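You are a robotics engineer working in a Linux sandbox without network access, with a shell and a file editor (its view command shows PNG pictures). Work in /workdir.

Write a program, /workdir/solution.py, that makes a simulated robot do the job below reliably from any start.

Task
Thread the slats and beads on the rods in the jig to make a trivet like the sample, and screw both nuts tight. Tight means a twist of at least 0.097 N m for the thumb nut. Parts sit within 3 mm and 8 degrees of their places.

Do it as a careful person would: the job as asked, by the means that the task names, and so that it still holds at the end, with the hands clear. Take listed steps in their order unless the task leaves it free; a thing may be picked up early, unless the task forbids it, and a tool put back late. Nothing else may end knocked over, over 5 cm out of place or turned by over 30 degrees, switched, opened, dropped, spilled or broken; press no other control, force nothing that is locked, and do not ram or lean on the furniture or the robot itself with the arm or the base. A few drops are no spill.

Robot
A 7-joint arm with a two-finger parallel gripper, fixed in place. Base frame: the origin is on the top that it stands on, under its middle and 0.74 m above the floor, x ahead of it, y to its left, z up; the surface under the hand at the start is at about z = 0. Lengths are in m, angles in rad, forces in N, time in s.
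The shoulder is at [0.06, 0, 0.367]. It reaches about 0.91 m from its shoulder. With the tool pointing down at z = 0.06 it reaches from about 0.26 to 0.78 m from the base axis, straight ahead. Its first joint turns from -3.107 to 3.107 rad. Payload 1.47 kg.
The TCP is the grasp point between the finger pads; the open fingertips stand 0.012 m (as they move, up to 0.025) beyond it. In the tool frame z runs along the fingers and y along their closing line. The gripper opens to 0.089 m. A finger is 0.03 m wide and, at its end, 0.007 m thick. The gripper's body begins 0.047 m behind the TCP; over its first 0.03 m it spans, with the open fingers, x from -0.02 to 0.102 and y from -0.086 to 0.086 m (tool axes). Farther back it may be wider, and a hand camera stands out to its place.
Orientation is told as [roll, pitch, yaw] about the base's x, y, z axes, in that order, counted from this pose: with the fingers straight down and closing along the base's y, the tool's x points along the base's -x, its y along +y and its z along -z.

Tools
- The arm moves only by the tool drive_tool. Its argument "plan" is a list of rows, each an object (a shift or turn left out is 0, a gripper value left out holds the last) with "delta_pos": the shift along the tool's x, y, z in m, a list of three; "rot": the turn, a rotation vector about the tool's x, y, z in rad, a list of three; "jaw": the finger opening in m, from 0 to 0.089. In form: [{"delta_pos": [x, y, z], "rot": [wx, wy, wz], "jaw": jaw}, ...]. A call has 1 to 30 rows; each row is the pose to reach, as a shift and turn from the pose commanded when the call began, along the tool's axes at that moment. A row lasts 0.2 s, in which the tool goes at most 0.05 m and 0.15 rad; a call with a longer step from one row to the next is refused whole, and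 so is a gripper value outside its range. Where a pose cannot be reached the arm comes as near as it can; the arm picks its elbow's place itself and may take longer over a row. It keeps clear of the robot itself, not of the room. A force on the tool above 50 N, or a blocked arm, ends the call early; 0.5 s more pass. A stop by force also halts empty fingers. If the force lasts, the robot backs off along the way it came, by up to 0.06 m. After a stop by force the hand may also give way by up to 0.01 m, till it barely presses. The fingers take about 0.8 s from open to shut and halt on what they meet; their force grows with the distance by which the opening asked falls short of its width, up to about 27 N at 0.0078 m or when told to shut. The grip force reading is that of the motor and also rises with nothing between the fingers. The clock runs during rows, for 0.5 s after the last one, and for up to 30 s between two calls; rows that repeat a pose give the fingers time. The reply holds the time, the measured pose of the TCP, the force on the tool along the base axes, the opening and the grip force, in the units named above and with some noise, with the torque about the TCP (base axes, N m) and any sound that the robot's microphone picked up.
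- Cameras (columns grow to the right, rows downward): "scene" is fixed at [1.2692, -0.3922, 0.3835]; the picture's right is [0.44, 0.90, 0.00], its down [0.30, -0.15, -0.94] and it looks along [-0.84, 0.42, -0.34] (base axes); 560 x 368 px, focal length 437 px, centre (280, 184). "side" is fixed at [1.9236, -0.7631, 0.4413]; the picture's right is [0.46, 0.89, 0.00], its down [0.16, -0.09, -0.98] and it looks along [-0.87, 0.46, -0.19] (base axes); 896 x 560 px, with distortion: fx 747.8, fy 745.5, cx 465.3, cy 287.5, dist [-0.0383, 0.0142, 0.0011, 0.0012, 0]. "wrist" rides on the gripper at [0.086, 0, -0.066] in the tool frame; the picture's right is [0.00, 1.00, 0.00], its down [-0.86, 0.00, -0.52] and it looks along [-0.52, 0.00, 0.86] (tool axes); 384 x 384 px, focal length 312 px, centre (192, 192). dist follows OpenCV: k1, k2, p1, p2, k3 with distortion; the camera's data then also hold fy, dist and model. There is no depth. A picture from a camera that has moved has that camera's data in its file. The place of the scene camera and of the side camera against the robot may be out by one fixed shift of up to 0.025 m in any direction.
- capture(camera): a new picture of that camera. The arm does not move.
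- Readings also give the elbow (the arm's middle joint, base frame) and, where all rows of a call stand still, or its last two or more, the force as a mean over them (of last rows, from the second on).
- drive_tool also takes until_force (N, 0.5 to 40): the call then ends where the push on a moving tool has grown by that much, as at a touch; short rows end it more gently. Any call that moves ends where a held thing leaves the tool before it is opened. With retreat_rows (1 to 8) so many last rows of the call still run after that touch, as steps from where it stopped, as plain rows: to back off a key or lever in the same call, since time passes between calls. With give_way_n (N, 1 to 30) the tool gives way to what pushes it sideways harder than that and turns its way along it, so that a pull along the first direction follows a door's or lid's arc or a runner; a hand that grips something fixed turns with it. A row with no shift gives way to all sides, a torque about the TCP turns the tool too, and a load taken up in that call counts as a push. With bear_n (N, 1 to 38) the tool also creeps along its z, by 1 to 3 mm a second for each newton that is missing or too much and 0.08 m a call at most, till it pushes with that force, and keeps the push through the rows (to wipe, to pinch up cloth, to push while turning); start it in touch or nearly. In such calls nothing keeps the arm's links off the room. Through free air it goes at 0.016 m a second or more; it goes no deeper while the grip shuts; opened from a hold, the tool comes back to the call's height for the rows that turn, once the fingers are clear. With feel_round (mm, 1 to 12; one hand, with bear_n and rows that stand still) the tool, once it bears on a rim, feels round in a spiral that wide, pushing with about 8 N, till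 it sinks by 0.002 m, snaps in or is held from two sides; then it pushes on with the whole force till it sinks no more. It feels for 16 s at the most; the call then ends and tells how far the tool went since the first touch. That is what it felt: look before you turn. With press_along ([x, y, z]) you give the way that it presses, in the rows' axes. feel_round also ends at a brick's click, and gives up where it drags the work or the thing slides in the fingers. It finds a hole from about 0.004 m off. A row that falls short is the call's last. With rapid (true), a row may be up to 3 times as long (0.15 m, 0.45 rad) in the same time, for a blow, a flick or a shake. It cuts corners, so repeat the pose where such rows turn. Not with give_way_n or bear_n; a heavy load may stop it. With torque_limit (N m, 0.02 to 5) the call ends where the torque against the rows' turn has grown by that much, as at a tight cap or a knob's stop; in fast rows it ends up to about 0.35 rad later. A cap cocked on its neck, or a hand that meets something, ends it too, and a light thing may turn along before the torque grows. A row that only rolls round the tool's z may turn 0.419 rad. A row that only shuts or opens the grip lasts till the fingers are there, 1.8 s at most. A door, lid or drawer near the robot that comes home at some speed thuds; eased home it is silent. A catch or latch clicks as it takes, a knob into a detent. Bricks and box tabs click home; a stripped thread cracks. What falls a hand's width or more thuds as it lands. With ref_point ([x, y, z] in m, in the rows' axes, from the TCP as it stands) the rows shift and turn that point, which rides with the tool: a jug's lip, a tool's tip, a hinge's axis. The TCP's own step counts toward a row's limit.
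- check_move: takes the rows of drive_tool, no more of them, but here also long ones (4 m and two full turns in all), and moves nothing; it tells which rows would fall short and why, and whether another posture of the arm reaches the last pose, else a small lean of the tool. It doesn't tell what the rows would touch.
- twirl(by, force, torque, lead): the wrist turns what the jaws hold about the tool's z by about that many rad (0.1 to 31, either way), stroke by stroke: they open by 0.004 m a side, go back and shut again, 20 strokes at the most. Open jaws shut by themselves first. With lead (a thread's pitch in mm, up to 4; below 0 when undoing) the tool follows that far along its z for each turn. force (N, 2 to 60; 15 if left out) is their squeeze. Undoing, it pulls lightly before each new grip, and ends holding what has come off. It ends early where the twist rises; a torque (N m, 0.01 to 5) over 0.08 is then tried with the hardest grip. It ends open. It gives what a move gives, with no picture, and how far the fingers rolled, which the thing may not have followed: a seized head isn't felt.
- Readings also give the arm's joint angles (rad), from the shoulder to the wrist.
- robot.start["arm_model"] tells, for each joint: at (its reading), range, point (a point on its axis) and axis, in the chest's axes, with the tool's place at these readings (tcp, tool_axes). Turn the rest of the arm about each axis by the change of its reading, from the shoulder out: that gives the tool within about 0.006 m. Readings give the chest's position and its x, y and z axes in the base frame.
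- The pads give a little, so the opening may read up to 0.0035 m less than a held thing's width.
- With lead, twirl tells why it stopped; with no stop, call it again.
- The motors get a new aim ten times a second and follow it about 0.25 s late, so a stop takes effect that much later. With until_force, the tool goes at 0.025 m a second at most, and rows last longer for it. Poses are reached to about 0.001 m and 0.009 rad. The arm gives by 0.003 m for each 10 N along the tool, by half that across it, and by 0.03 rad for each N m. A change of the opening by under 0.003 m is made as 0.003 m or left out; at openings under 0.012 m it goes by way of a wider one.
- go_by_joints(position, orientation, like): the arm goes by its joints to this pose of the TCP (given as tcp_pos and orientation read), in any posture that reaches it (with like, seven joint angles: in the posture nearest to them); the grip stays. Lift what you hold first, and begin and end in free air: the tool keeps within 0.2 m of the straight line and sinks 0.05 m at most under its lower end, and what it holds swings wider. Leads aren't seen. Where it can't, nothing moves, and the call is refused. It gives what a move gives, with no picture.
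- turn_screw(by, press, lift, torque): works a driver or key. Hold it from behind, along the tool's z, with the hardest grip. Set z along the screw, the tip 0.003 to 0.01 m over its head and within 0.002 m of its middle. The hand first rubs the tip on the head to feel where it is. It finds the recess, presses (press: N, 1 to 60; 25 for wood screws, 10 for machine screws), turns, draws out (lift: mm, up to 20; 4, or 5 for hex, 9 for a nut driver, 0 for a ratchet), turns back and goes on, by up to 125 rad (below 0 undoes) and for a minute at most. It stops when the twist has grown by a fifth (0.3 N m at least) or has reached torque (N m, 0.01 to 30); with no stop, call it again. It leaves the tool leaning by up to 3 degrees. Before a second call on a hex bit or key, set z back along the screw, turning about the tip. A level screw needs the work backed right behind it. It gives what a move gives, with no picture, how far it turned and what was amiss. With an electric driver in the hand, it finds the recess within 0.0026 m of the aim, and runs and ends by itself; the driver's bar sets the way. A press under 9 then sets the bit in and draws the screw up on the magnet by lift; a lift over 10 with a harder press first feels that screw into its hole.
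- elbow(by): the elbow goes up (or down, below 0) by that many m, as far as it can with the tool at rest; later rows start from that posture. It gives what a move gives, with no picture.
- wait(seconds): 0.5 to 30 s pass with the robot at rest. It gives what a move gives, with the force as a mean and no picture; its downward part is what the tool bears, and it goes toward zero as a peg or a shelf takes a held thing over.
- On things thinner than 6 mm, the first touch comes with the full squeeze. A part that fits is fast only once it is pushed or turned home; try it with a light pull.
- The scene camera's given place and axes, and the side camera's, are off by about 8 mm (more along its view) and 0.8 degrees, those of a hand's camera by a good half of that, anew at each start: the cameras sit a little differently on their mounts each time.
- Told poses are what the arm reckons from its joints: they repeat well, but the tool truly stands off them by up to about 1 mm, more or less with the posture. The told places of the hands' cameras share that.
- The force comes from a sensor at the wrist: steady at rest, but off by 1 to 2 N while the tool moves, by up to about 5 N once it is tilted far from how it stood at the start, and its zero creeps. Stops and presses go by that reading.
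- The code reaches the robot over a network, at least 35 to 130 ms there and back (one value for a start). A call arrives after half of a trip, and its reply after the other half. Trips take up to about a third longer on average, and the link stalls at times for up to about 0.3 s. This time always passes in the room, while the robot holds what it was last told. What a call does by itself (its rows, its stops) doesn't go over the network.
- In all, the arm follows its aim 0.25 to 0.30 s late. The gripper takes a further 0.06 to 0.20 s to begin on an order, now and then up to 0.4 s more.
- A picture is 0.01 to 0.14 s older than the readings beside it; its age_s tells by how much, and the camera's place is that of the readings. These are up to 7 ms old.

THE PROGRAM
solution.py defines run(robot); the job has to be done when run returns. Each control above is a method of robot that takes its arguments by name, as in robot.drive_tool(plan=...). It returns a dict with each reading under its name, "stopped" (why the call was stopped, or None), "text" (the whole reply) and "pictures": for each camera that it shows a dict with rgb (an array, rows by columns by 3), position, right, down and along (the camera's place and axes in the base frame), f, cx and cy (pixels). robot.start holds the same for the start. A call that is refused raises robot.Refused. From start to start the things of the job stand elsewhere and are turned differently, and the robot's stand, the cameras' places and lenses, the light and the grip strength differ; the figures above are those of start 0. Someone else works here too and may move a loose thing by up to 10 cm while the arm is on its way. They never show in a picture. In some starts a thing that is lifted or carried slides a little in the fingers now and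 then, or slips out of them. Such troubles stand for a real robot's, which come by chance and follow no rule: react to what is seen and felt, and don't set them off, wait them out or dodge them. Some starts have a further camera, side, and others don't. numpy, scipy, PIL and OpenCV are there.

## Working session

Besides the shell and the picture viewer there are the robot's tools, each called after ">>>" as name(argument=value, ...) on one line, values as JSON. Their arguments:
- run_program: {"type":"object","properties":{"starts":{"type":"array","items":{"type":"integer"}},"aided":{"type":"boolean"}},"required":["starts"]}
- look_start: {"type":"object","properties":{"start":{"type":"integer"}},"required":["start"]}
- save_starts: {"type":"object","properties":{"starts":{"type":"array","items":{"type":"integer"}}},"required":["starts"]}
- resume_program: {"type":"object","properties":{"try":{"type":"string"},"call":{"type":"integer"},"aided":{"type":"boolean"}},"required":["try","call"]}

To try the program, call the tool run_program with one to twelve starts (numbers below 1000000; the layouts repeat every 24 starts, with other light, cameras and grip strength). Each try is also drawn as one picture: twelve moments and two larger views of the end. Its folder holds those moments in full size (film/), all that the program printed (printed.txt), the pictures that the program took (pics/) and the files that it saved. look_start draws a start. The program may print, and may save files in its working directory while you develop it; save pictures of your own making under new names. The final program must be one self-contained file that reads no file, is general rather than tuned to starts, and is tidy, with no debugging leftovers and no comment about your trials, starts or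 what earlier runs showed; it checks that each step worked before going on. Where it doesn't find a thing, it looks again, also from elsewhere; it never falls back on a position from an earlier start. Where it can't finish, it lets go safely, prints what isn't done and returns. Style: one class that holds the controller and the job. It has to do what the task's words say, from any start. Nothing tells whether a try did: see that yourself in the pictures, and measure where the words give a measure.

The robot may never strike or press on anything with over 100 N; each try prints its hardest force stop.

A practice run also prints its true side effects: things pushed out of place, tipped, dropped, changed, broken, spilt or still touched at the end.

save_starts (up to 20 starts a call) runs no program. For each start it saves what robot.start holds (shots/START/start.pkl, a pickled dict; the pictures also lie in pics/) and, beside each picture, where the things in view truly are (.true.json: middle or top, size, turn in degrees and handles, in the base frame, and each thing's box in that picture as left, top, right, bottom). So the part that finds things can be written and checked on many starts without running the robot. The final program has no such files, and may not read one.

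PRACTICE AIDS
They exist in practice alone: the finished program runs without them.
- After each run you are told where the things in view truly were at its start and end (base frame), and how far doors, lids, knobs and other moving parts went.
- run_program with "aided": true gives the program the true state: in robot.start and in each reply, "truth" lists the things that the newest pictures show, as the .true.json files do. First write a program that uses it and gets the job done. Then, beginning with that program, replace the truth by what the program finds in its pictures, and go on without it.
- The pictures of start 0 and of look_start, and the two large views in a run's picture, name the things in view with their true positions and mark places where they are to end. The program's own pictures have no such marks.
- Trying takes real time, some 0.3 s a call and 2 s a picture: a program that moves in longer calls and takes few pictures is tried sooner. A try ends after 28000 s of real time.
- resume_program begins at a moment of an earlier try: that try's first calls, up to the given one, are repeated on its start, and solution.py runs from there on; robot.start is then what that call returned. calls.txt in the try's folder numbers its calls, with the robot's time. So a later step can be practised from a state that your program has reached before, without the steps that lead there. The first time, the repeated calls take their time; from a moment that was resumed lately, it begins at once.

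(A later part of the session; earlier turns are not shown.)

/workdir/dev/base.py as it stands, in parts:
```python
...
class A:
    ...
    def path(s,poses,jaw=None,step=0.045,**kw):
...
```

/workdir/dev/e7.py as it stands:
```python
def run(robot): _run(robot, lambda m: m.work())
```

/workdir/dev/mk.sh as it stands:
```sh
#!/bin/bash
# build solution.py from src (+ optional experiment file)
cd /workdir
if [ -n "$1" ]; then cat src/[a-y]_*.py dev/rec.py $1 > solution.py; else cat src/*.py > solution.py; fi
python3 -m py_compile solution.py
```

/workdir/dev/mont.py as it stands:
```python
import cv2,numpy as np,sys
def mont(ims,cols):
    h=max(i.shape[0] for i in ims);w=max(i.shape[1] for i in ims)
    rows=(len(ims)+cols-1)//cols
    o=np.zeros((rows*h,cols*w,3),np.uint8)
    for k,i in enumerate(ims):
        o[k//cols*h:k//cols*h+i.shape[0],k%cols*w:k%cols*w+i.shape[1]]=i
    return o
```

>>> run_program(starts=[312,313,314,315,316,317,318,319,320,321,322,323])

```text
start 312: the program ran to its end; ended at 1411 s after 901 calls; force stops 0; side effects: none; picture: runs/036_start312/film.png
truly, at the start (base frame, m): black bead middle [0.251, 0.092, 0.006], turned 66.0 degrees; black bead middle [0.456, 0.018, 0.006], turned 8.0 degrees; pale slat middle [0.704, -0.054, 0.008], turned 92.0 degrees; black bead middle [0.41, 0.212, 0.006], turned -3.0 degrees; black bead middle [0.482, 0.194, 0.006], turned -43.0 degrees; dark slat middle [0.794, -0.06, 0.014], turned 118.0 degrees; black bead middle [0.604, 0.22, 0.006], turned -6.0 degrees; black bead middle [0.52, 0.158, 0.006], turned 45.0 degrees; pale slat middle [0.892, -0.053, 0.017], turned -107.0 degrees; black bead middle [0.399, -0.101, 0.006], turned -10.0 degrees; black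 bead middle [0.578, -0.063, 0.006], turned -160.0 degrees; dark slat middle [0.86, 0.115, 0.015], turned -68.0 degrees; black bead middle [0.656, -0.008, 0.006], turned 95.0 degrees; black bead middle [0.53, -0.012, 0.006], turned 117.0 degrees; pale slat middle [0.744, 0.219, 0.008], turned 18.0 degrees; thumb nut middle [0.64, 0.239, 0.009], turned -168.0 degrees
truly, at the end (base frame, m): black bead middle [0.628, 0.077, 0.143], turned 58.0 degrees; black bead middle [0.531, 0.078, 0.033], turned 17.0 degrees; pale slat middle [0.58, 0.078, 0.047], turned 179.0 degrees; black bead middle [0.627, 0.077, 0.116], turned -34.0 degrees; black bead middle [0.532, 0.078, 0.088], turned -68.0 degrees; dark slat middle [0.58, 0.078, 0.075], turned 180.0 degrees; black bead middle [0.532, 0.078, 0.116], turned -22.0 degrees; black bead middle [0.628, 0.077, 0.033], turned 56.0 degrees; pale slat middle [0.58, 0.077, 0.157], turned 180.0 degrees; black bead middle [0.532, 0.078, 0.143], turned 9.0 degrees; black bead middle [0.628, 0.077, 0.088], turned -138.0 degrees; dark slat middle [0.58, 0.078, 0.13], turned 0.0 degrees; black bead middle [0.532, 0.078, 0.061], turned 101.0 degrees; black bead middle [0.628, 0.078, 0.061], turned 89.0 degrees; pale slat middle [0.58, 0.078, 0.102], turned 0.0 degrees; thumb nut middle [0.628, 0.078, 0.173], turned 73.0 degrees
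A bead part could not be taken from where it was seen.
A nut is tight, with a twist of 0.152 N m.
A nut is tight, with a twist of 0.158 N m.
The trivet is built and both nuts are tight.

start 313: the program ran to its end; ended at 1390 s after 862 calls; force stops 0; side effects: none; picture: runs/036_start313/film.png
truly, at the start (base frame, m): black bead middle [0.389, -0.2, 0.006], turned -42.0 degrees; black bead middle [0.304, -0.259, 0.006], turned 152.0 degrees; pale slat middle [0.761, -0.263, 0.008], turned 4.0 degrees; black bead middle [0.441, -0.188, 0.006], turned -135.0 degrees; black bead middle [0.393, 0.066, 0.006], turned 100.0 degrees; dark slat middle [0.773, 0.105, 0.008], turned -18.0 degrees; black bead middle [0.337, 0.072, 0.006], turned 82.0 degrees; black bead middle [0.39, -0.006, 0.006], turned -20.0 degrees; pale slat middle [0.62, -0.166, 0.008], turned 101.0 degrees; black bead middle [0.349, -0.114, 0.006], turned -112.0 degrees; black bead middle [0.502, 0.097, 0.006], turned 152.0 degrees; dark slat middle [0.827, 0.013, 0.015], turned -10.0 degrees; black bead middle [0.182, -0.284, 0.006], turned -90.0 degrees; black bead middle [0.301, -0.022, 0.018], turned 20.0 degrees; pale slat middle [0.603, 0.064, 0.008], turned 91.0 degrees; thumb nut middle [0.492, -0.027, 0.009], turned 68.0 degrees
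truly, at the end (base frame, m): black bead middle [0.432, -0.072, 0.088], turned -25.0 degrees; black bead middle [0.432, -0.072, 0.143], turned -155.0 degrees; pale slat middle [0.48, -0.073, 0.157], turned 0.0 degrees; black bead middle [0.528, -0.073, 0.061], turned -103.0 degrees; black bead middle [0.528, -0.072, 0.088], turned 89.0 degrees; dark slat middle [0.48, -0.072, 0.075], turned -1.0 degrees; black bead middle [0.432, -0.072, 0.116], turned 67.0 degrees; black bead middle [0.432, -0.071, 0.033], turned 82.0 degrees; pale slat middle [0.48, -0.072, 0.047], turned -180.0 degrees; black bead middle [0.527, -0.073, 0.116], turned 142.0 degrees; dark slat middle [0.48, -0.073, 0.13], turned 0.0 degrees; black bead middle [0.528, -0.073, 0.143], turned -10.0 degrees; black bead middle [0.432, -0.072, 0.061], turned 2.0 degrees; pale slat middle [0.48, -0.073, 0.102], turned 0.0 degrees; thumb nut middle [0.528, -0.072, 0.173], turned -115.0 degrees; thumb nut middle [0.432, -0.072, 0.173], turned 135.0 degrees
A bead part has slipped out of the fingers.
A bead part did not get to its place on the stack.
A nut is tight, with a twist of 0.193 N m.
A nut is tight, with a twist of 0.165 N m.
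The trivet is built and both nuts are tight.

start 314: the program ran to its end; ended at 1593 s after 1033 calls; force stops 0; side effects: none; picture: runs/036_start314/film.png
truly, at the start (base frame, m): black bead middle [0.359, -0.273, 0.006], turned 168.0 degrees; black bead middle [0.213, -0.074, 0.006], turned -117.0 degrees; pale slat middle [0.653, -0.258, 0.008], turned -160.0 degrees; black bead middle [0.557, 0.013, 0.006], turned -4.0 degrees; black bead middle [0.221, -0.138, 0.006], turned -31.0 degrees; dark slat middle [0.713, 0.095, 0.008], turned -23.0 degrees; black bead middle [0.745, -0.1, 0.006], turned 0.0 degrees; black bead middle [0.504, -0.278, 0.006], turned -34.0 degrees; pale slat middle [0.855, -0.044, 0.016], turned 19.0 degrees; black bead middle [0.459, -0.183, 0.006], turned 86.0 degrees; black bead middle [0.426, 0.03, 0.006], turned 150.0 degrees; dark slat middle [0.855, 0.104, 0.008], turned -87.0 degrees; black bead middle [0.501, -0.172, 0.006], turned 84.0 degrees; black bead middle [0.39, -0.121, 0.018], turned 102.0 degrees; pale slat middle [0.662, 0.001, 0.008], turned 162.0 degrees; thumb nut middle [0.415, 0.067, 0.009], turned 122.0 degrees
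truly, at the end (base frame, m): black bead middle [0.628, -0.073, 0.116], turned -148.0 degrees; black bead middle [0.628, -0.073, 0.143], turned -92.0 degrees; pale slat middle [0.581, -0.072, 0.102], turned 180.0 degrees; black bead middle [0.533, -0.072, 0.033], turned -18.0 degrees; black bead middle [0.533, -0.072, 0.143], turned -158.0 degrees; dark slat middle [0.58, -0.072, 0.075], turned 0.0 degrees; black bead middle [0.629, -0.072, 0.033], turned 11.0 degrees; black bead middle [0.533, -0.072, 0.116], turned -2.0 degrees; pale slat middle [0.58, -0.073, 0.157], turned 0.0 degrees; black bead middle [0.628, -0.073, 0.061], turned 124.0 degrees; black bead middle [0.628, -0.072, 0.088], turned 128.0 degrees; dark slat middle [0.58, -0.073, 0.13], turned 180.0 degrees; black bead middle [0.532, -0.072, 0.061], turned 95.0 degrees; black bead middle [0.532, -0.072, 0.088], turned 108.0 degrees; pale slat middle [0.58, -0.072, 0.047], turned 180.0 degrees; thumb nut middle [0.532, -0.072, 0.173], turned 14.0 degrees
A bead part could not be taken from where it was seen.
A bead part has slipped out of the fingers.
A nut is tight, with a twist of 0.140 N m.
A nut is tight, with a twist of 0.122 N m.
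The trivet is built and both nuts are tight.

start 315: the program ran to its end; ended at 1485 s after 986 calls; force stops 0; side effects: none; picture: runs/036_start315/film.png
truly, at the start (base frame, m): black bead middle [0.36, 0.145, 0.006], turned -17.0 degrees; black bead middle [0.422, 0.046, 0.006], turned 70.0 degrees; pale slat middle [0.782, -0.217, 0.008], turned 7.0 degrees; black bead middle [0.428, -0.211, 0.006], turned 147.0 degrees; black bead middle [0.08, -0.195, 0.006], turned 11.0 degrees; dark slat middle [0.738, 0.038, 0.018], turned 152.0 degrees; black bead middle [0.464, 0.137, 0.006], turned 178.0 degrees; black bead middle [0.559, -0.148, 0.006], turned 51.0 degrees; pale slat middle [0.717, -0.155, 0.018], turned 173.0 degrees; black bead middle [0.287, -0.2, 0.006], turned -26.0 degrees; black bead middle [0.605, -0.104, 0.006], turned 121.0 degrees; dark slat middle [0.719, 0.209, 0.008], turned -27.0 degrees; black bead middle [0.264, 0.087, 0.006], turned 6.0 degrees; black bead middle [0.44, -0.134, 0.006], turned 40.0 degrees; pale slat middle [0.56, 0.23, 0.008], turned 64.0 degrees; thumb nut middle [0.565, 0.027, 0.009], turned 48.0 degrees
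truly, at the end (base frame, m): black bead middle [0.528, -0.022, 0.088], turned -15.0 degrees; black bead middle [0.432, -0.021, 0.033], turned 102.0 degrees; pale slat middle [0.48, -0.023, 0.157], turned 0.0 degrees; black bead middle [0.528, -0.022, 0.116], turned 176.0 degrees; black bead middle [0.528, -0.023, 0.143], turned 73.0 degrees; dark slat middle [0.48, -0.022, 0.075], turned 179.0 degrees; black bead middle [0.432, -0.022, 0.088], turned 157.0 degrees; black bead middle [0.528, -0.023, 0.061], turned 66.0 degrees; pale slat middle [0.48, -0.022, 0.047], turned 179.0 degrees; black bead middle [0.432, -0.022, 0.143], turned 22.0 degrees; black bead middle [0.528, -0.022, 0.033], turned 111.0 degrees; dark slat middle [0.48, -0.022, 0.13], turned 0.0 degrees; black bead middle [0.432, -0.022, 0.116], turned -22.0 degrees; black bead middle [0.432, -0.022, 0.061], turned 66.0 degrees; pale slat middle [0.48, -0.022, 0.102], turned 0.0 degrees; thumb nut middle [0.528, -0.022, 0.173], turned -125.0 degrees
A bead part did not get to its place on the stack.
A bead part could not be taken from where it was seen.
A nut is tight, with a twist of 0.140 N m.
A nut is tight, with a twist of 0.140 N m.
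The trivet is built and both nuts are tight.

start 316: the program ran to its end; ended at 1481 s after 908 calls; force stops 0; side effects: none; picture: runs/036_start316/film.png
truly, at the start (base frame, m): black bead middle [0.333, -0.237, 0.006], turned 61.0 degrees; black bead middle [0.539, -0.139, 0.006], turned 107.0 degrees; pale slat middle [0.668, -0.166, 0.013], turned -9.0 degrees; black bead middle [0.496, -0.186, 0.006], turned 9.0 degrees; black bead middle [0.164, -0.06, 0.006], turned 12.0 degrees; dark slat middle [0.584, -0.28, 0.008], turned -177.0 degrees; black bead middle [0.368, 0.042, 0.006], turned 173.0 degrees; black bead middle [0.402, -0.132, 0.006], turned 174.0 degrees; pale slat middle [0.778, -0.047, 0.018], turned 12.0 degrees; black bead middle [0.18, -0.103, 0.006], turned -109.0 degrees; black bead middle [0.436, -0.174, 0.006], turned 92.0 degrees; dark slat middle [0.577, 0.076, 0.008], turned 146.0 degrees; black bead middle [0.14, -0.181, 0.006], turned 77.0 degrees; black bead middle [0.271, 0.062, 0.006], turned 136.0 degrees; pale slat middle [0.729, 0.101, 0.008], turned 74.0 degrees; thumb nut middle [0.26, -0.113, 0.021], turned -176.0 degrees
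truly, at the end (base frame, m): black bead middle [0.577, -0.072, 0.088], turned 96.0 degrees; black bead middle [0.481, -0.072, 0.033], turned -145.0 degrees; pale slat middle [0.529, -0.072, 0.047], turned 0.0 degrees; black bead middle [0.578, -0.072, 0.061], turned 8.0 degrees; black bead middle [0.577, -0.073, 0.116], turned 21.0 degrees; dark slat middle [0.53, -0.072, 0.13], turned 180.0 degrees; black bead middle [0.482, -0.072, 0.088], turned 145.0 degrees; black bead middle [0.577, -0.072, 0.033], turned -154.0 degrees; pale slat middle [0.53, -0.072, 0.102], turned 0.0 degrees; black bead middle [0.482, -0.072, 0.143], turned -84.0 degrees; black bead middle [0.482, -0.072, 0.061], turned 88.0 degrees; dark slat middle [0.53, -0.072, 0.075], turned 180.0 degrees; black bead middle [0.578, -0.073, 0.143], turned 148.0 degrees; black bead middle [0.482, -0.072, 0.116], turned 112.0 degrees; pale slat middle [0.53, -0.073, 0.157], turned 0.0 degrees; thumb nut middle [0.578, -0.072, 0.173], turned 112.0 degrees
A pale part could not be taken from where it was seen.
A nut is tight, with a twist of 0.173 N m.
A nut is tight, with a twist of 0.193 N m.
The trivet is built and both nuts are tight.

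start 317: the program ran to its end; ended at 1306 s after 777 calls; force stops 0; side effects: none; picture: runs/036_start317/film.png
truly, at the start (base frame, m): black bead middle [0.301, 0.055, 0.006], turned -121.0 degrees; black bead middle [0.492, -0.171, 0.006], turned 137.0 degrees; pale slat middle [0.739, -0.085, 0.016], turned -3.0 degrees; black bead middle [0.659, -0.129, 0.006], turned 100.0 degrees; black bead middle [0.462, 0.112, 0.006], turned 34.0 degrees; dark slat middle [0.754, -0.208, 0.008], turned 146.0 degrees; black bead middle [0.182, -0.216, 0.006], turned 126.0 degrees; black bead middle [0.445, -0.202, 0.006], turned 173.0 degrees; pale slat middle [0.597, 0.017, 0.008], turned 12.0 degrees; black bead middle [0.439, -0.136, 0.006], turned 162.0 degrees; black bead middle [0.258, -0.252, 0.006], turned -83.0 degrees; dark slat middle [0.848, 0.143, 0.008], turned -126.0 degrees; black bead middle [0.527, -0.157, 0.006], turned 89.0 degrees; black bead middle [0.339, 0.021, 0.006], turned -171.0 degrees; pale slat middle [0.621, 0.143, 0.008], turned -66.0 degrees; thumb nut middle [0.393, 0.067, 0.009], turned 3.0 degrees
truly, at the end (base frame, m): black bead middle [0.578, -0.072, 0.116], turned -22.0 degrees; black bead middle [0.577, -0.073, 0.061], turned 157.0 degrees; pale slat middle [0.53, -0.072, 0.102], turned -1.0 degrees; black bead middle [0.578, -0.073, 0.033], turned 115.0 degrees; black bead middle [0.482, -0.072, 0.116], turned 21.0 degrees; dark slat middle [0.529, -0.072, 0.075], turned 180.0 degrees; black bead middle [0.577, -0.073, 0.143], turned -171.0 degrees; black bead middle [0.482, -0.072, 0.088], turned -146.0 degrees; pale slat middle [0.53, -0.072, 0.047], turned 0.0 degrees; black bead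 middle [0.482, -0.072, 0.033], turned -134.0 degrees; black bead middle [0.482, -0.072, 0.143], turned -9.0 degrees; dark slat middle [0.53, -0.072, 0.13], turned 180.0 degrees; black bead middle [0.481, -0.072, 0.061], turned 61.0 degrees; black bead middle [0.578, -0.073, 0.088], turned -169.0 degrees; pale slat middle [0.53, -0.072, 0.157], turned -1.0 degrees; thumb nut middle [0.578, -0.072, 0.173], turned -39.0 degrees
A bead part has slipped out of the fingers.
A bead part did not get to its place on the stack.
A nut is tight, with a twist of 0.160 N m.
A nut is tight, with a twist of 0.158 N m.
The trivet is built and both nuts are tight.

start 318: the program ran to its end; ended at 1387 s after 864 calls; force stops 0; side effects: none; picture: runs/036_start318/film.png
truly, at the start (base frame, m): black bead middle [0.219, -0.505, 0.006], turned 85.0 degrees; black bead middle [0.22, -0.188, 0.006], turned 113.0 degrees; pale slat middle [0.472, -0.316, 0.008], turned -36.0 degrees; black bead middle [0.183, -0.09, 0.006], turned 93.0 degrees; black bead middle [0.325, -0.27, 0.006], turned 170.0 degrees; dark slat middle [0.404, -0.748, 0.008], turned 101.0 degrees; black bead middle [0.264, -0.223, 0.006], turned 104.0 degrees; black bead middle [0.073, -0.406, 0.006], turned 36.0 degrees; pale slat middle [0.282, -0.611, 0.008], turned 51.0 degrees; black bead middle [0.141, -0.418, 0.006], turned -178.0 degrees; black bead middle [0.259, -0.575, 0.006], turned 99.0 degrees; dark slat middle [0.533, -0.62, 0.016], turned -2.0 degrees; black bead middle [0.162, -0.458, 0.006], turned 82.0 degrees; black bead middle [0.135, -0.487, 0.006], turned 132.0 degrees; pale slat middle [0.621, -0.451, 0.008], turned -143.0 degrees; thumb nut middle [0.402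, -0.333, 0.009], turned -60.0 degrees
truly, at the end (base frame, m): black bead middle [0.322, -0.424, 0.061], turned 112.0 degrees; black bead middle [0.322, -0.425, 0.088], turned 129.0 degrees; pale slat middle [0.289, -0.391, 0.102], turned -46.0 degrees; black bead middle [0.322, -0.425, 0.143], turned 67.0 degrees; black bead middle [0.255, -0.356, 0.033], turned 147.0 degrees; dark slat middle [0.289, -0.391, 0.13], turned 135.0 degrees; black bead middle [0.322, -0.425, 0.033], turned 134.0 degrees; black bead middle [0.322, -0.424, 0.116], turned 74.0 degrees; pale slat middle [0.288, -0.39, 0.047], turned 135.0 degrees; black bead middle [0.255, -0.356, 0.061], turned -176.0 degrees; black bead middle [0.255, -0.357, 0.116], turned 117.0 degrees; dark slat middle [0.289, -0.391, 0.075], turned -45.0 degrees; black bead middle [0.255, -0.356, 0.088], turned 102.0 degrees; black bead middle [0.255, -0.357, 0.143], turned 161.0 degrees; pale slat middle [0.288, -0.391, 0.157], turned 135.0 degrees; thumb nut middle [0.323, -0.425, 0.173], turned -127.0 degrees
A nut is tight, with a twist of 0.160 N m.
A nut is tight, with a twist of 0.160 N m.
The trivet is built and both nuts are tight.

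start 319: the program ran to its end; ended at 1490 s after 963 calls; force stops 0; side effects: none; picture: runs/036_start319/film.png
truly, at the start (base frame, m): black bead middle [0.431, -0.22, 0.006], turned 26.0 degrees; black bead middle [0.463, -0.163, 0.006], turned -30.0 degrees; pale slat middle [0.838, -0.048, 0.016], turned -7.0 degrees; black bead middle [0.476, 0.084, 0.006], turned -155.0 degrees; black bead middle [0.368, -0.138, 0.006], turned 81.0 degrees; dark slat middle [0.587, -0.165, 0.008], turned 13.0 degrees; black bead middle [0.406, -0.103, 0.006], turned 8.0 degrees; black bead middle [0.348, 0.061, 0.006], turned -155.0 degrees; pale slat middle [0.68, -0.232, 0.008], turned 167.0 degrees; black bead middle [0.412, 0.143, 0.006], turned -143.0 degrees; black bead middle [0.414, 0.053, 0.006], turned -119.0 degrees; dark slat middle [0.733, 0.169, 0.008], turned 93.0 degrees; black bead middle [0.289, 0.087, 0.006], turned -31.0 degrees; black bead middle [0.339, -0.203, 0.006], turned -12.0 degrees; pale slat middle [0.584, 0.069, 0.008], turned -35.0 degrees; thumb nut middle [0.206, -0.214, 0.009], turned -37.0 degrees
truly, at the end (base frame, m): black bead middle [0.528, -0.023, 0.143], turned 58.0 degrees; black bead middle [0.528, -0.022, 0.088], turned -19.0 degrees; pale slat middle [0.48, -0.023, 0.157], turned 0.0 degrees; black bead middle [0.528, -0.022, 0.061], turned 180.0 degrees; black bead middle [0.432, -0.022, 0.088], turned 121.0 degrees; dark slat middle [0.48, -0.022, 0.075], turned 0.0 degrees; black bead middle [0.528, -0.022, 0.033], turned 4.0 degrees; black bead middle [0.433, -0.022, 0.061], turned -173.0 degrees; pale slat middle [0.48, -0.022, 0.102], turned 180.0 degrees; black bead middle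 [0.528, -0.023, 0.116], turned -156.0 degrees; black bead middle [0.432, -0.021, 0.033], turned -117.0 degrees; dark slat middle [0.48, -0.022, 0.13], turned 0.0 degrees; black bead middle [0.432, -0.022, 0.116], turned -55.0 degrees; black bead middle [0.433, -0.022, 0.143], turned 22.0 degrees; pale slat middle [0.48, -0.022, 0.047], turned 0.0 degrees; thumb nut middle [0.528, -0.022, 0.173], turned -81.0 degrees
A pale part could not be taken from where it was seen.
A bead part did not get to its place on the stack.
A nut is tight, with a twist of 0.140 N m.
A nut is tight, with a twist of 0.138 N m.
The trivet is built and both nuts are tight.

start 320: the program ran to its end; ended at 1368 s after 872 calls; force stops 0; side effects: none; picture: runs/036_start320/film.png
truly, at the start (base frame, m): black bead middle [0.128, -0.412, 0.006], turned 45.0 degrees; black bead middle [0.479, -0.309, 0.006], turned 23.0 degrees; pale slat middle [0.477, -0.648, 0.018], turned 157.0 degrees; black bead middle [0.367, -0.272, 0.006], turned -130.0 degrees; black bead middle [0.092, -0.278, 0.018], turned 73.0 degrees; dark slat middle [0.331, -0.552, 0.008], turned -104.0 degrees; black bead middle [0.308, -0.442, 0.006], turned 27.0 degrees; black bead middle [0.058, -0.234, 0.018], turned -3.0 degrees; pale slat middle [0.567, -0.279, 0.008], turned 105.0 degrees; black bead middle [0.088, -0.184, 0.018], turned 129.0 degrees; black bead middle [0.288, -0.469, 0.006], turned -114.0 degrees; dark slat middle [0.477, -0.458, 0.008], turned 44.0 degrees; black bead middle [0.243, -0.3, 0.006], turned -103.0 degrees; black bead middle [0.412, -0.229, 0.006], turned -161.0 degrees; pale slat middle [0.645, -0.546, 0.017], turned -157.0 degrees; thumb nut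 middle [0.51, -0.354, 0.009], turned 80.0 degrees
truly, at the end (base frame, m): black bead middle [0.325, -0.357, 0.116], turned 52.0 degrees; black bead middle [0.326, -0.356, 0.088], turned 13.0 degrees; pale slat middle [0.359, -0.39, 0.047], turned 135.0 degrees; black bead middle [0.326, -0.357, 0.061], turned -129.0 degrees; black bead middle [0.393, -0.425, 0.116], turned 113.0 degrees; dark slat middle [0.359, -0.391, 0.13], turned -45.0 degrees; black bead middle [0.393, -0.424, 0.033], turned 67.0 degrees; black bead middle [0.325, -0.357, 0.143], turned 35.0 degrees; pale slat middle [0.359, -0.391, 0.102], turned 135.0 degrees; black bead middle [0.393, -0.425, 0.143], turned 156.0 degrees; black bead middle [0.394, -0.425, 0.061], turned -109.0 degrees; dark slat middle [0.359, -0.39, 0.075], turned 135.0 degrees; black bead middle [0.325, -0.356, 0.033], turned -98.0 degrees; black bead middle [0.393, -0.424, 0.088], turned -162.0 degrees; pale slat middle [0.359, -0.391, 0.157], turned 135.0 degrees; thumb nut middle [0.326, -0.356, 0.173], turned -27.0 degrees
A pale part could not be taken from where it was seen.
A nut is tight, with a twist of 0.160 N m.
A nut is tight, with a twist of 0.165 N m.
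The trivet is built and both nuts are tight.

start 321: the program ran to its end; ended at 1506 s after 936 calls; force stops 0; side effects: none; picture: runs/036_start321/film.png
truly, at the start (base frame, m): black bead middle [0.416, 0.133, 0.006], turned 139.0 degrees; black bead middle [0.61, 0.095, 0.006], turned -176.0 degrees; pale slat middle [0.835, -0.186, 0.013], turned 17.0 degrees; black bead middle [0.499, -0.132, 0.006], turned -136.0 degrees; black bead middle [0.382, -0.187, 0.006], turned -168.0 degrees; dark slat middle [0.564, -0.085, 0.008], turned 179.0 degrees; black bead middle [0.532, 0.092, 0.006], turned 165.0 degrees; black bead middle [0.255, -0.138, 0.007], turned 89.0 degrees; pale slat middle [0.862, -0.051, 0.018], turned -158.0 degrees; black bead middle [0.239, -0.083, 0.006], turned 108.0 degrees; black bead middle [0.571, -0.142, 0.006], turned 180.0 degrees; dark slat middle [0.821, 0.056, 0.016], turned 21.0 degrees; black bead middle [0.323, 0.11, 0.006], turned 25.0 degrees; black bead middle [0.482, 0.131, 0.006], turned -18.0 degrees; pale slat middle [0.753, 0.209, 0.008], turned -164.0 degrees; thumb nut middle [0.408, -0.097, 0.021], turned -122.0 degrees
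truly, at the end (base frame, m): black bead middle [0.628, -0.022, 0.088], turned 151.0 degrees; black bead middle [0.532, -0.022, 0.061], turned 169.0 degrees; pale slat middle [0.58, -0.022, 0.102], turned 0.0 degrees; black bead middle [0.532, -0.022, 0.033], turned -115.0 degrees; black bead middle [0.533, -0.022, 0.116], turned -141.0 degrees; dark slat middle [0.58, -0.022, 0.075], turned -180.0 degrees; black bead middle [0.629, -0.022, 0.033], turned 129.0 degrees; black bead middle [0.628, -0.023, 0.143], turned 67.0 degrees; pale slat middle [0.58, -0.023, 0.047], turned 180.0 degrees; black bead middle [0.532, -0.022, 0.143], turned 135.0 degrees; black bead middle [0.628, -0.022, 0.061], turned -138.0 degrees; dark slat middle [0.58, -0.023, 0.13], turned 0.0 degrees; black bead middle [0.628, -0.023, 0.116], turned 0.0 degrees; black bead middle [0.532, -0.021, 0.088], turned -4.0 degrees; pale slat middle [0.58, -0.023, 0.157], turned 180.0 degrees; thumb nut middle [0.532, -0.022, 0.173], turned 138.0 degrees
A bead part could not be taken from where it was seen.
A nut is tight, with a twist of 0.155 N m.
A nut is tight, with a twist of 0.158 N m.
The trivet is built and both nuts are tight.

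start 322: the program ran to its end; ended at 1517 s after 946 calls; force stops 0; side effects: none; picture: runs/036_start322/film.png
truly, at the start (base frame, m): black bead middle [0.386, -0.154, 0.006], turned 178.0 degrees; black bead middle [0.456, -0.156, 0.006], turned 85.0 degrees; pale slat middle [0.746, -0.294, 0.008], turned 172.0 degrees; black bead middle [0.403, 0.064, 0.006], turned -1.0 degrees; black bead middle [0.168, 0.015, 0.006], turned 6.0 degrees; dark slat middle [0.863, -0.158, 0.008], turned -89.0 degrees; black bead middle [0.399, -0.246, 0.006], turned 16.0 degrees; black bead middle [0.496, -0.2, 0.006], turned 64.0 degrees; pale slat middle [0.579, 0.002, 0.008], turned 11.0 degrees; black bead middle [0.357, -0.014, 0.006], turned 136.0 degrees; black bead middle [0.366, -0.204, 0.006], turned 39.0 degrees; dark slat middle [0.761, 0.113, 0.008], turned 120.0 degrees; black bead middle [0.482, 0.1, 0.006], turned 43.0 degrees; black bead middle [0.423, 0.013, 0.006], turned 66.0 degrees; pale slat middle [0.591, -0.202, 0.008], turned -56.0 degrees; thumb nut middle [0.226, -0.288, 0.009], turned -118.0 degrees
truly, at the end (base frame, m): black bead middle [0.528, -0.072, 0.033], turned -160.0 degrees; black bead middle [0.432, -0.072, 0.061], turned 128.0 degrees; pale slat middle [0.48, -0.073, 0.157], turned 180.0 degrees; black bead middle [0.528, -0.072, 0.088], turned -26.0 degrees; dark slat middle [0.481, -0.072, 0.13], turned 0.0 degrees; black bead middle [0.433, -0.072, 0.143], turned 56.0 degrees; black bead middle [0.433, -0.072, 0.088], turned 83.0 degrees; pale slat middle [0.48, -0.072, 0.047], turned -1.0 degrees; black bead middle [0.433, -0.072, 0.033], turned -168.0 degrees; black bead middle [0.432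, -0.072, 0.116], turned 68.0 degrees; dark slat middle [0.48, -0.072, 0.075], turned 180.0 degrees; black bead middle [0.528, -0.073, 0.116], turned 35.0 degrees; black bead middle [0.528, -0.072, 0.061], turned 43.0 degrees; pale slat middle [0.48, -0.072, 0.102], turned 0.0 degrees; thumb nut middle [0.528, -0.072, 0.173], turned -135.0 degrees; thumb nut middle [0.432, -0.072, 0.173], turned 166.0 degrees
A dark part has slipped out of the fingers.
A bead part could not be taken from where it was seen.
A nut is tight, with a twist of 0.182 N m.
A nut is tight, with a twist of 0.170 N m.
The trivet is built and both nuts are tight.

start 323: the program ran to its end; ended at 2379 s after 1503 calls; force stops 0; side effects: none; picture: runs/036_start323/film.png
truly, at the start (base frame, m): black bead middle [0.424, 0.028, 0.006], turned 37.0 degrees; black bead middle [0.244, -0.234, 0.006], turned -64.0 degrees; pale slat middle [0.528, -0.175, 0.008], turned -36.0 degrees; black bead middle [0.172, -0.164, 0.006], turned -118.0 degrees; black bead middle [0.41, -0.185, 0.006], turned -104.0 degrees; dark slat middle [0.71, -0.186, 0.014], turned -84.0 degrees; black bead middle [0.417, -0.226, 0.006], turned 166.0 degrees; black bead middle [0.648, 0.021, 0.006], turned -21.0 degrees; pale slat middle [0.863, -0.174, 0.013], turned 117.0 degrees; black bead middle [0.139, -0.244, 0.006], turned 144.0 degrees; black bead middle [0.394, -0.123, 0.006], turned -68.0 degrees; dark slat middle [0.861, -0.066, 0.016], turned 3.0 degrees; black bead middle [0.493, 0.063, 0.006], turned 127.0 degrees; black bead middle [0.331, 0.036, 0.006], turned -129.0 degrees; pale slat middle [0.631, 0.111, 0.008], turned 142.0 degrees; thumb nut middle [0.524, -0.258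, 0.009], turned -129.0 degrees
truly, at the end (base frame, m): black bead middle [0.578, -0.072, 0.033], turned 11.0 degrees; black bead middle [0.577, -0.072, 0.116], turned -13.0 degrees; pale slat middle [0.53, -0.072, 0.047], turned 0.0 degrees; black bead middle [0.482, -0.072, 0.143], turned -68.0 degrees; black bead middle [0.482, -0.072, 0.061], turned -93.0 degrees; dark slat middle [0.529, -0.072, 0.075], turned -1.0 degrees; black bead middle [0.577, -0.073, 0.088], turned -166.0 degrees; black bead middle [0.482, -0.072, 0.033], turned -12.0 degrees; pale slat middle [0.529, -0.073, 0.157], turned 180.0 degrees; black bead middle [0.577, -0.073, 0.143], turned -149.0 degrees; black bead middle [0.482, -0.072, 0.088], turned -21.0 degrees; dark slat middle [0.53, -0.072, 0.13], turned 0.0 degrees; black bead middle [0.578, -0.073, 0.061], turned 64.0 degrees; black bead middle [0.482, -0.072, 0.116], turned -136.0 degrees; pale slat middle [0.53, -0.072, 0.102], turned -180.0 degrees; thumb nut middle [0.482, -0.072, 0.173], turned -173.0 degrees
A bead part could not be taken from where it was seen.
A bead part has slipped out of the fingers.
A bead part did not get to its place on the stack.
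A nut is tight, with a twist of 0.158 N m.
A nut part could not be taken from where it was seen.
A nut did not get on its rod.
A nut part could not be taken from where it was seen.
A nut part could not be taken from where it was seen.
A nut part could not be taken from where it was seen.
A nut part could not be taken from where it was seen.
A nut is tight, with a twist of 0.163 N m.
The trivet is built and both nuts are tight.
```

```bash
cd /workdir; python3 - <<'EOF'
import sys,glob,cv2,numpy as np
sys.path.insert(0,'dev')
from mont import mont
ims=[]
for d in sorted(glob.glob('runs/036_*')):
    im=cv2.imread(sorted(glob.glob(d+'/film/*'))[-1])
    cv2.putText(im,d[-8:],(5,20),0,0.6,(0,255,255),2)
    ims.append(im)
print(ims[0].shape)
cv2.imwrite('/tmp/endA.png',mont(ims,3))
EOF
awk '{print $1,$2,$4}' runs/036_start323/calls.txt | awk '$3=="capture"{n++} {if($3!=p){printf "%s:%s ",$1,substr($3,1,2)}; p=$3}' | tr ' ' '\n' | tail -n 700 | head -0; ls runs/036_start323/pics | grep png | wc -l; tail -3 runs/036_start323/calls.txt
```

```text
(400, 640, 3)
339
1501 2375.5 s drive_tool
1502 2376.9 s drive_tool
1503 2378.5 s drive_tool
```

View /tmp/endA.png

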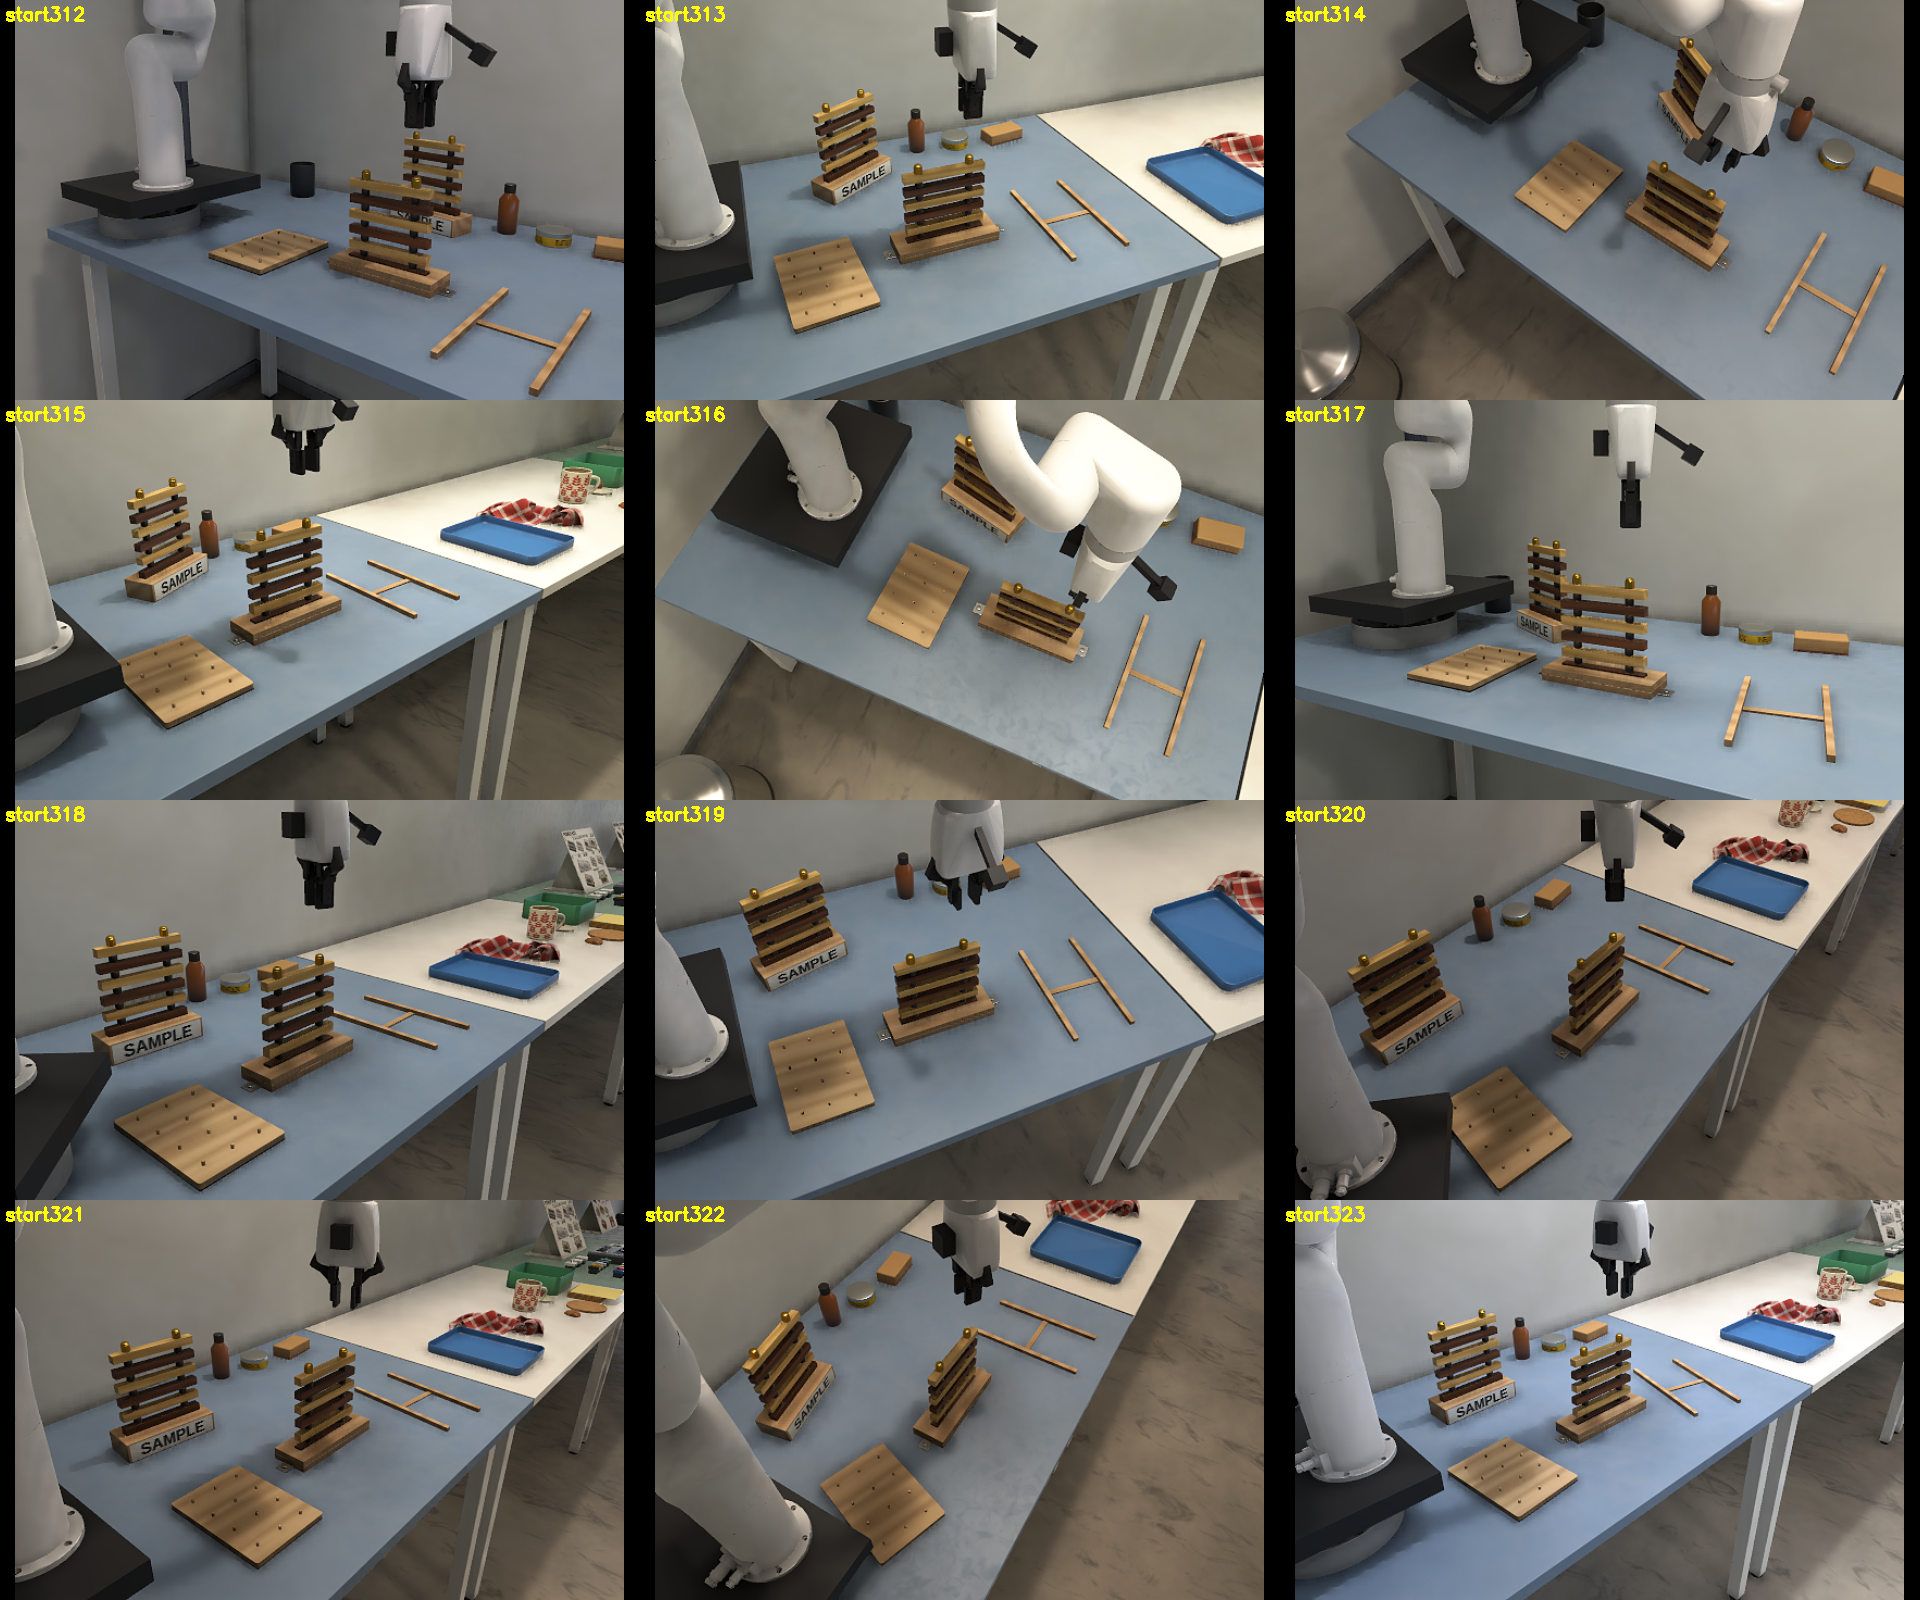

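```bash
cd /workdir; python3 - <<'EOF'
import sys,glob,cv2,json,numpy as np
sys.path.insert(0,'dev')
from mont import mont
fs=sorted(glob.glob('runs/036_start323/pics/*_wrist.json'),key=lambda f:int(f.split('/')[-1].split('_')[0]))
rows=[(int(f.split('/')[-1].split('_')[0]),np.array(json.load(open(f))['position']),f) for f in fs]
late=[r for r in rows if r[0]>820]
print(' '.join('%d:%d,%d,%d'%(n,*(p*1000)) for n,p,f in late if p[2]<0.3))
print(len(late))
EOF
```

```text
822:566,-86,260 829:566,-86,260 837:566,-86,260 844:566,-86,259 931:313,13,149 933:305,-66,148 936:309,-27,123 950:521,88,190 952:527,27,189 954:525,48,164 986:493,-8,163 989:413,-19,163 991:452,-13,139 996:533,64,165 998:523,103,140 1006:663,25,288 1012:663,-72,296 1019:667,-70,296 1029:661,-85,264 1105:292,7,105 1107:344,69,105 1109:330,27,86 1186:290,6,105 1188:342,67,105 1190:329,26,86 1268:356,-159,156 1270:387,-159,157 1348:316,-74,120 1350:328,-111,94 1383:587,106,148 1385:536,43,148 1387:562,74,123 1392:594,130,148 1394:558,58,148 1396:576,95,122 1437:590,-245,164 1439:551,-315,164 1441:571,-280,139 1447:662,-173,288 1457:662,-87,264 1467:662,-87,263 1474:662,-86,262 1483:662,-86,262 1490:662,-88,261 1498:662,-87,261 1507:663,-86,261 1515:662,-87,260
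173
```

```bash
cd /workdir; python3 - <<'EOF'
import sys,glob,cv2,json,numpy as np
sys.path.insert(0,'dev')
from mont import mont
ims=[]
for n in (936,954,991,998,1006,1012,1019,1029,1109,1190,1270,1350,1387,1396,1441):
    im=cv2.imread('runs/036_start323/pics/%03d_wrist.png'%n); cv2.putText(im,str(n),(5,20),0,0.6,(0,255,255),2); ims.append(im)
cv2.imwrite('/tmp/n323.png',mont(ims,5))
EOF
```

```text
(no output)
```

View /tmp/n323.png

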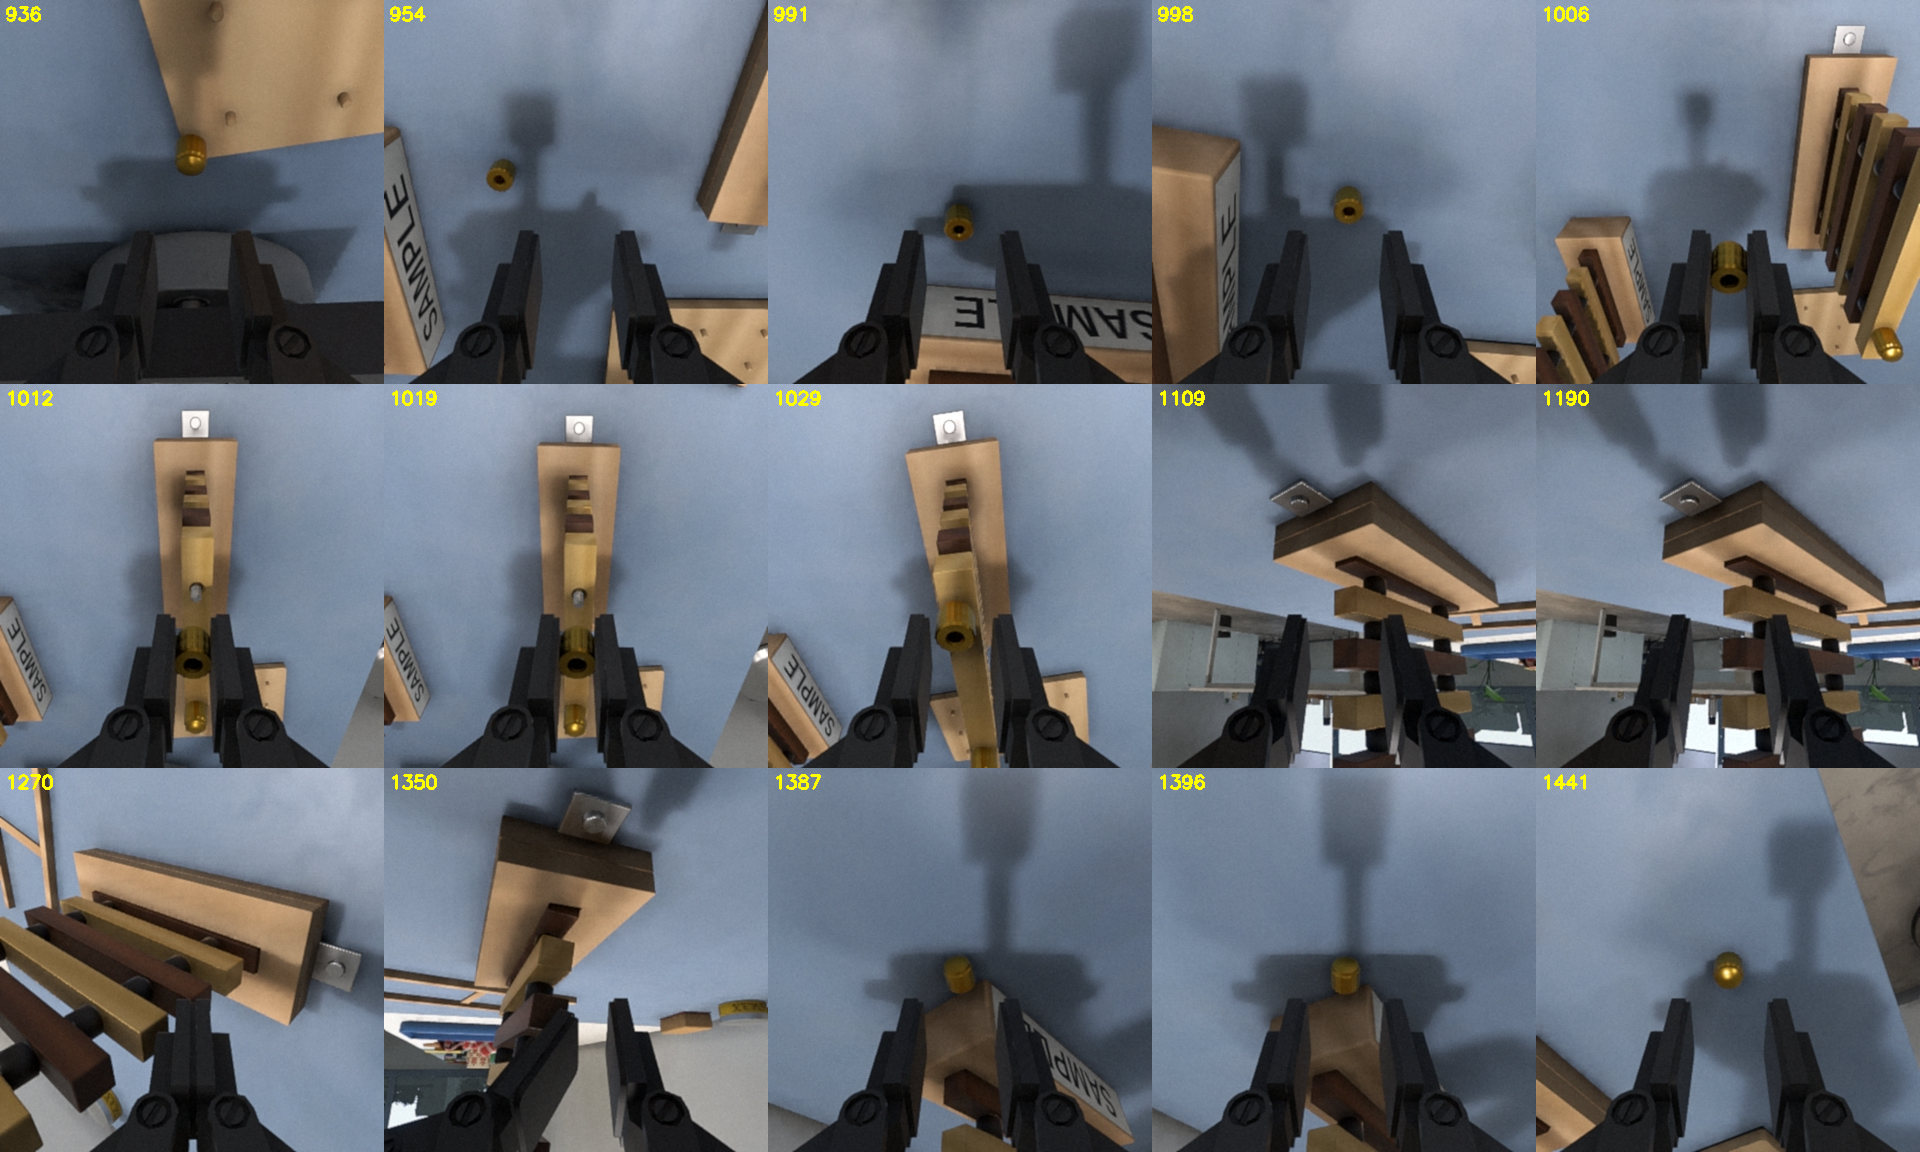

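```bash
cd /workdir; dev/mk.sh dev/e7.py; cat runs/036_start323/pics/936_wrist.json; cat dev/replay.py
```

```text
{"position": [0.3091, -0.027, 0.1239], "right": [-0.1068, -0.9943, 0.0037], "down": [-0.6206, 0.0695, 0.781], "along": [-0.7768, 0.0811, -0.6245], "f": 311.6, "cx": 192.0, "cy": 192.0, "age_s": 0.05}import sys,pickle,cv2,numpy as np,glob,importlib.util
sys.path.insert(0,'/workdir/dev')
def load_src():
    src=''.join(open(f).read() for f in sorted(glob.glob('/workdir/src/[a-y]_*.py')))
    open('/tmp/sol_dev.py','w').write(src)
    sp=importlib.util.spec_from_file_location('sol','/tmp/sol_dev.py');m=importlib.util.module_from_spec(sp);sp.loader.exec_module(m);return m
def unpack(o):
    o=dict(o);o['pictures']={k:{**v,'rgb':cv2.imdecode(v['rgb'],1)} for k,v in o['pictures'].items()};return o
class Replay:
    Refused=KeyError
    def __init__(s,run):
        s.log=pickle.load(open(f'/workdir/runs/{run}/rec.pkl','rb'));s.start=unpack(s.log[0][2]);s.i=0
    def __getattr__(s,name):
        def f(**kw):
            s.i+=1
            if s.i<len(s.log) and s.log[s.i][0]=='refused': raise KeyError('refused')
            if s.i>=len(s.log) or s.log[s.i][0]!=name: raise EOFError(f'replay diverged at {s.i}: {name}')
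            return unpack(s.log[s.i][2])
        return f
```

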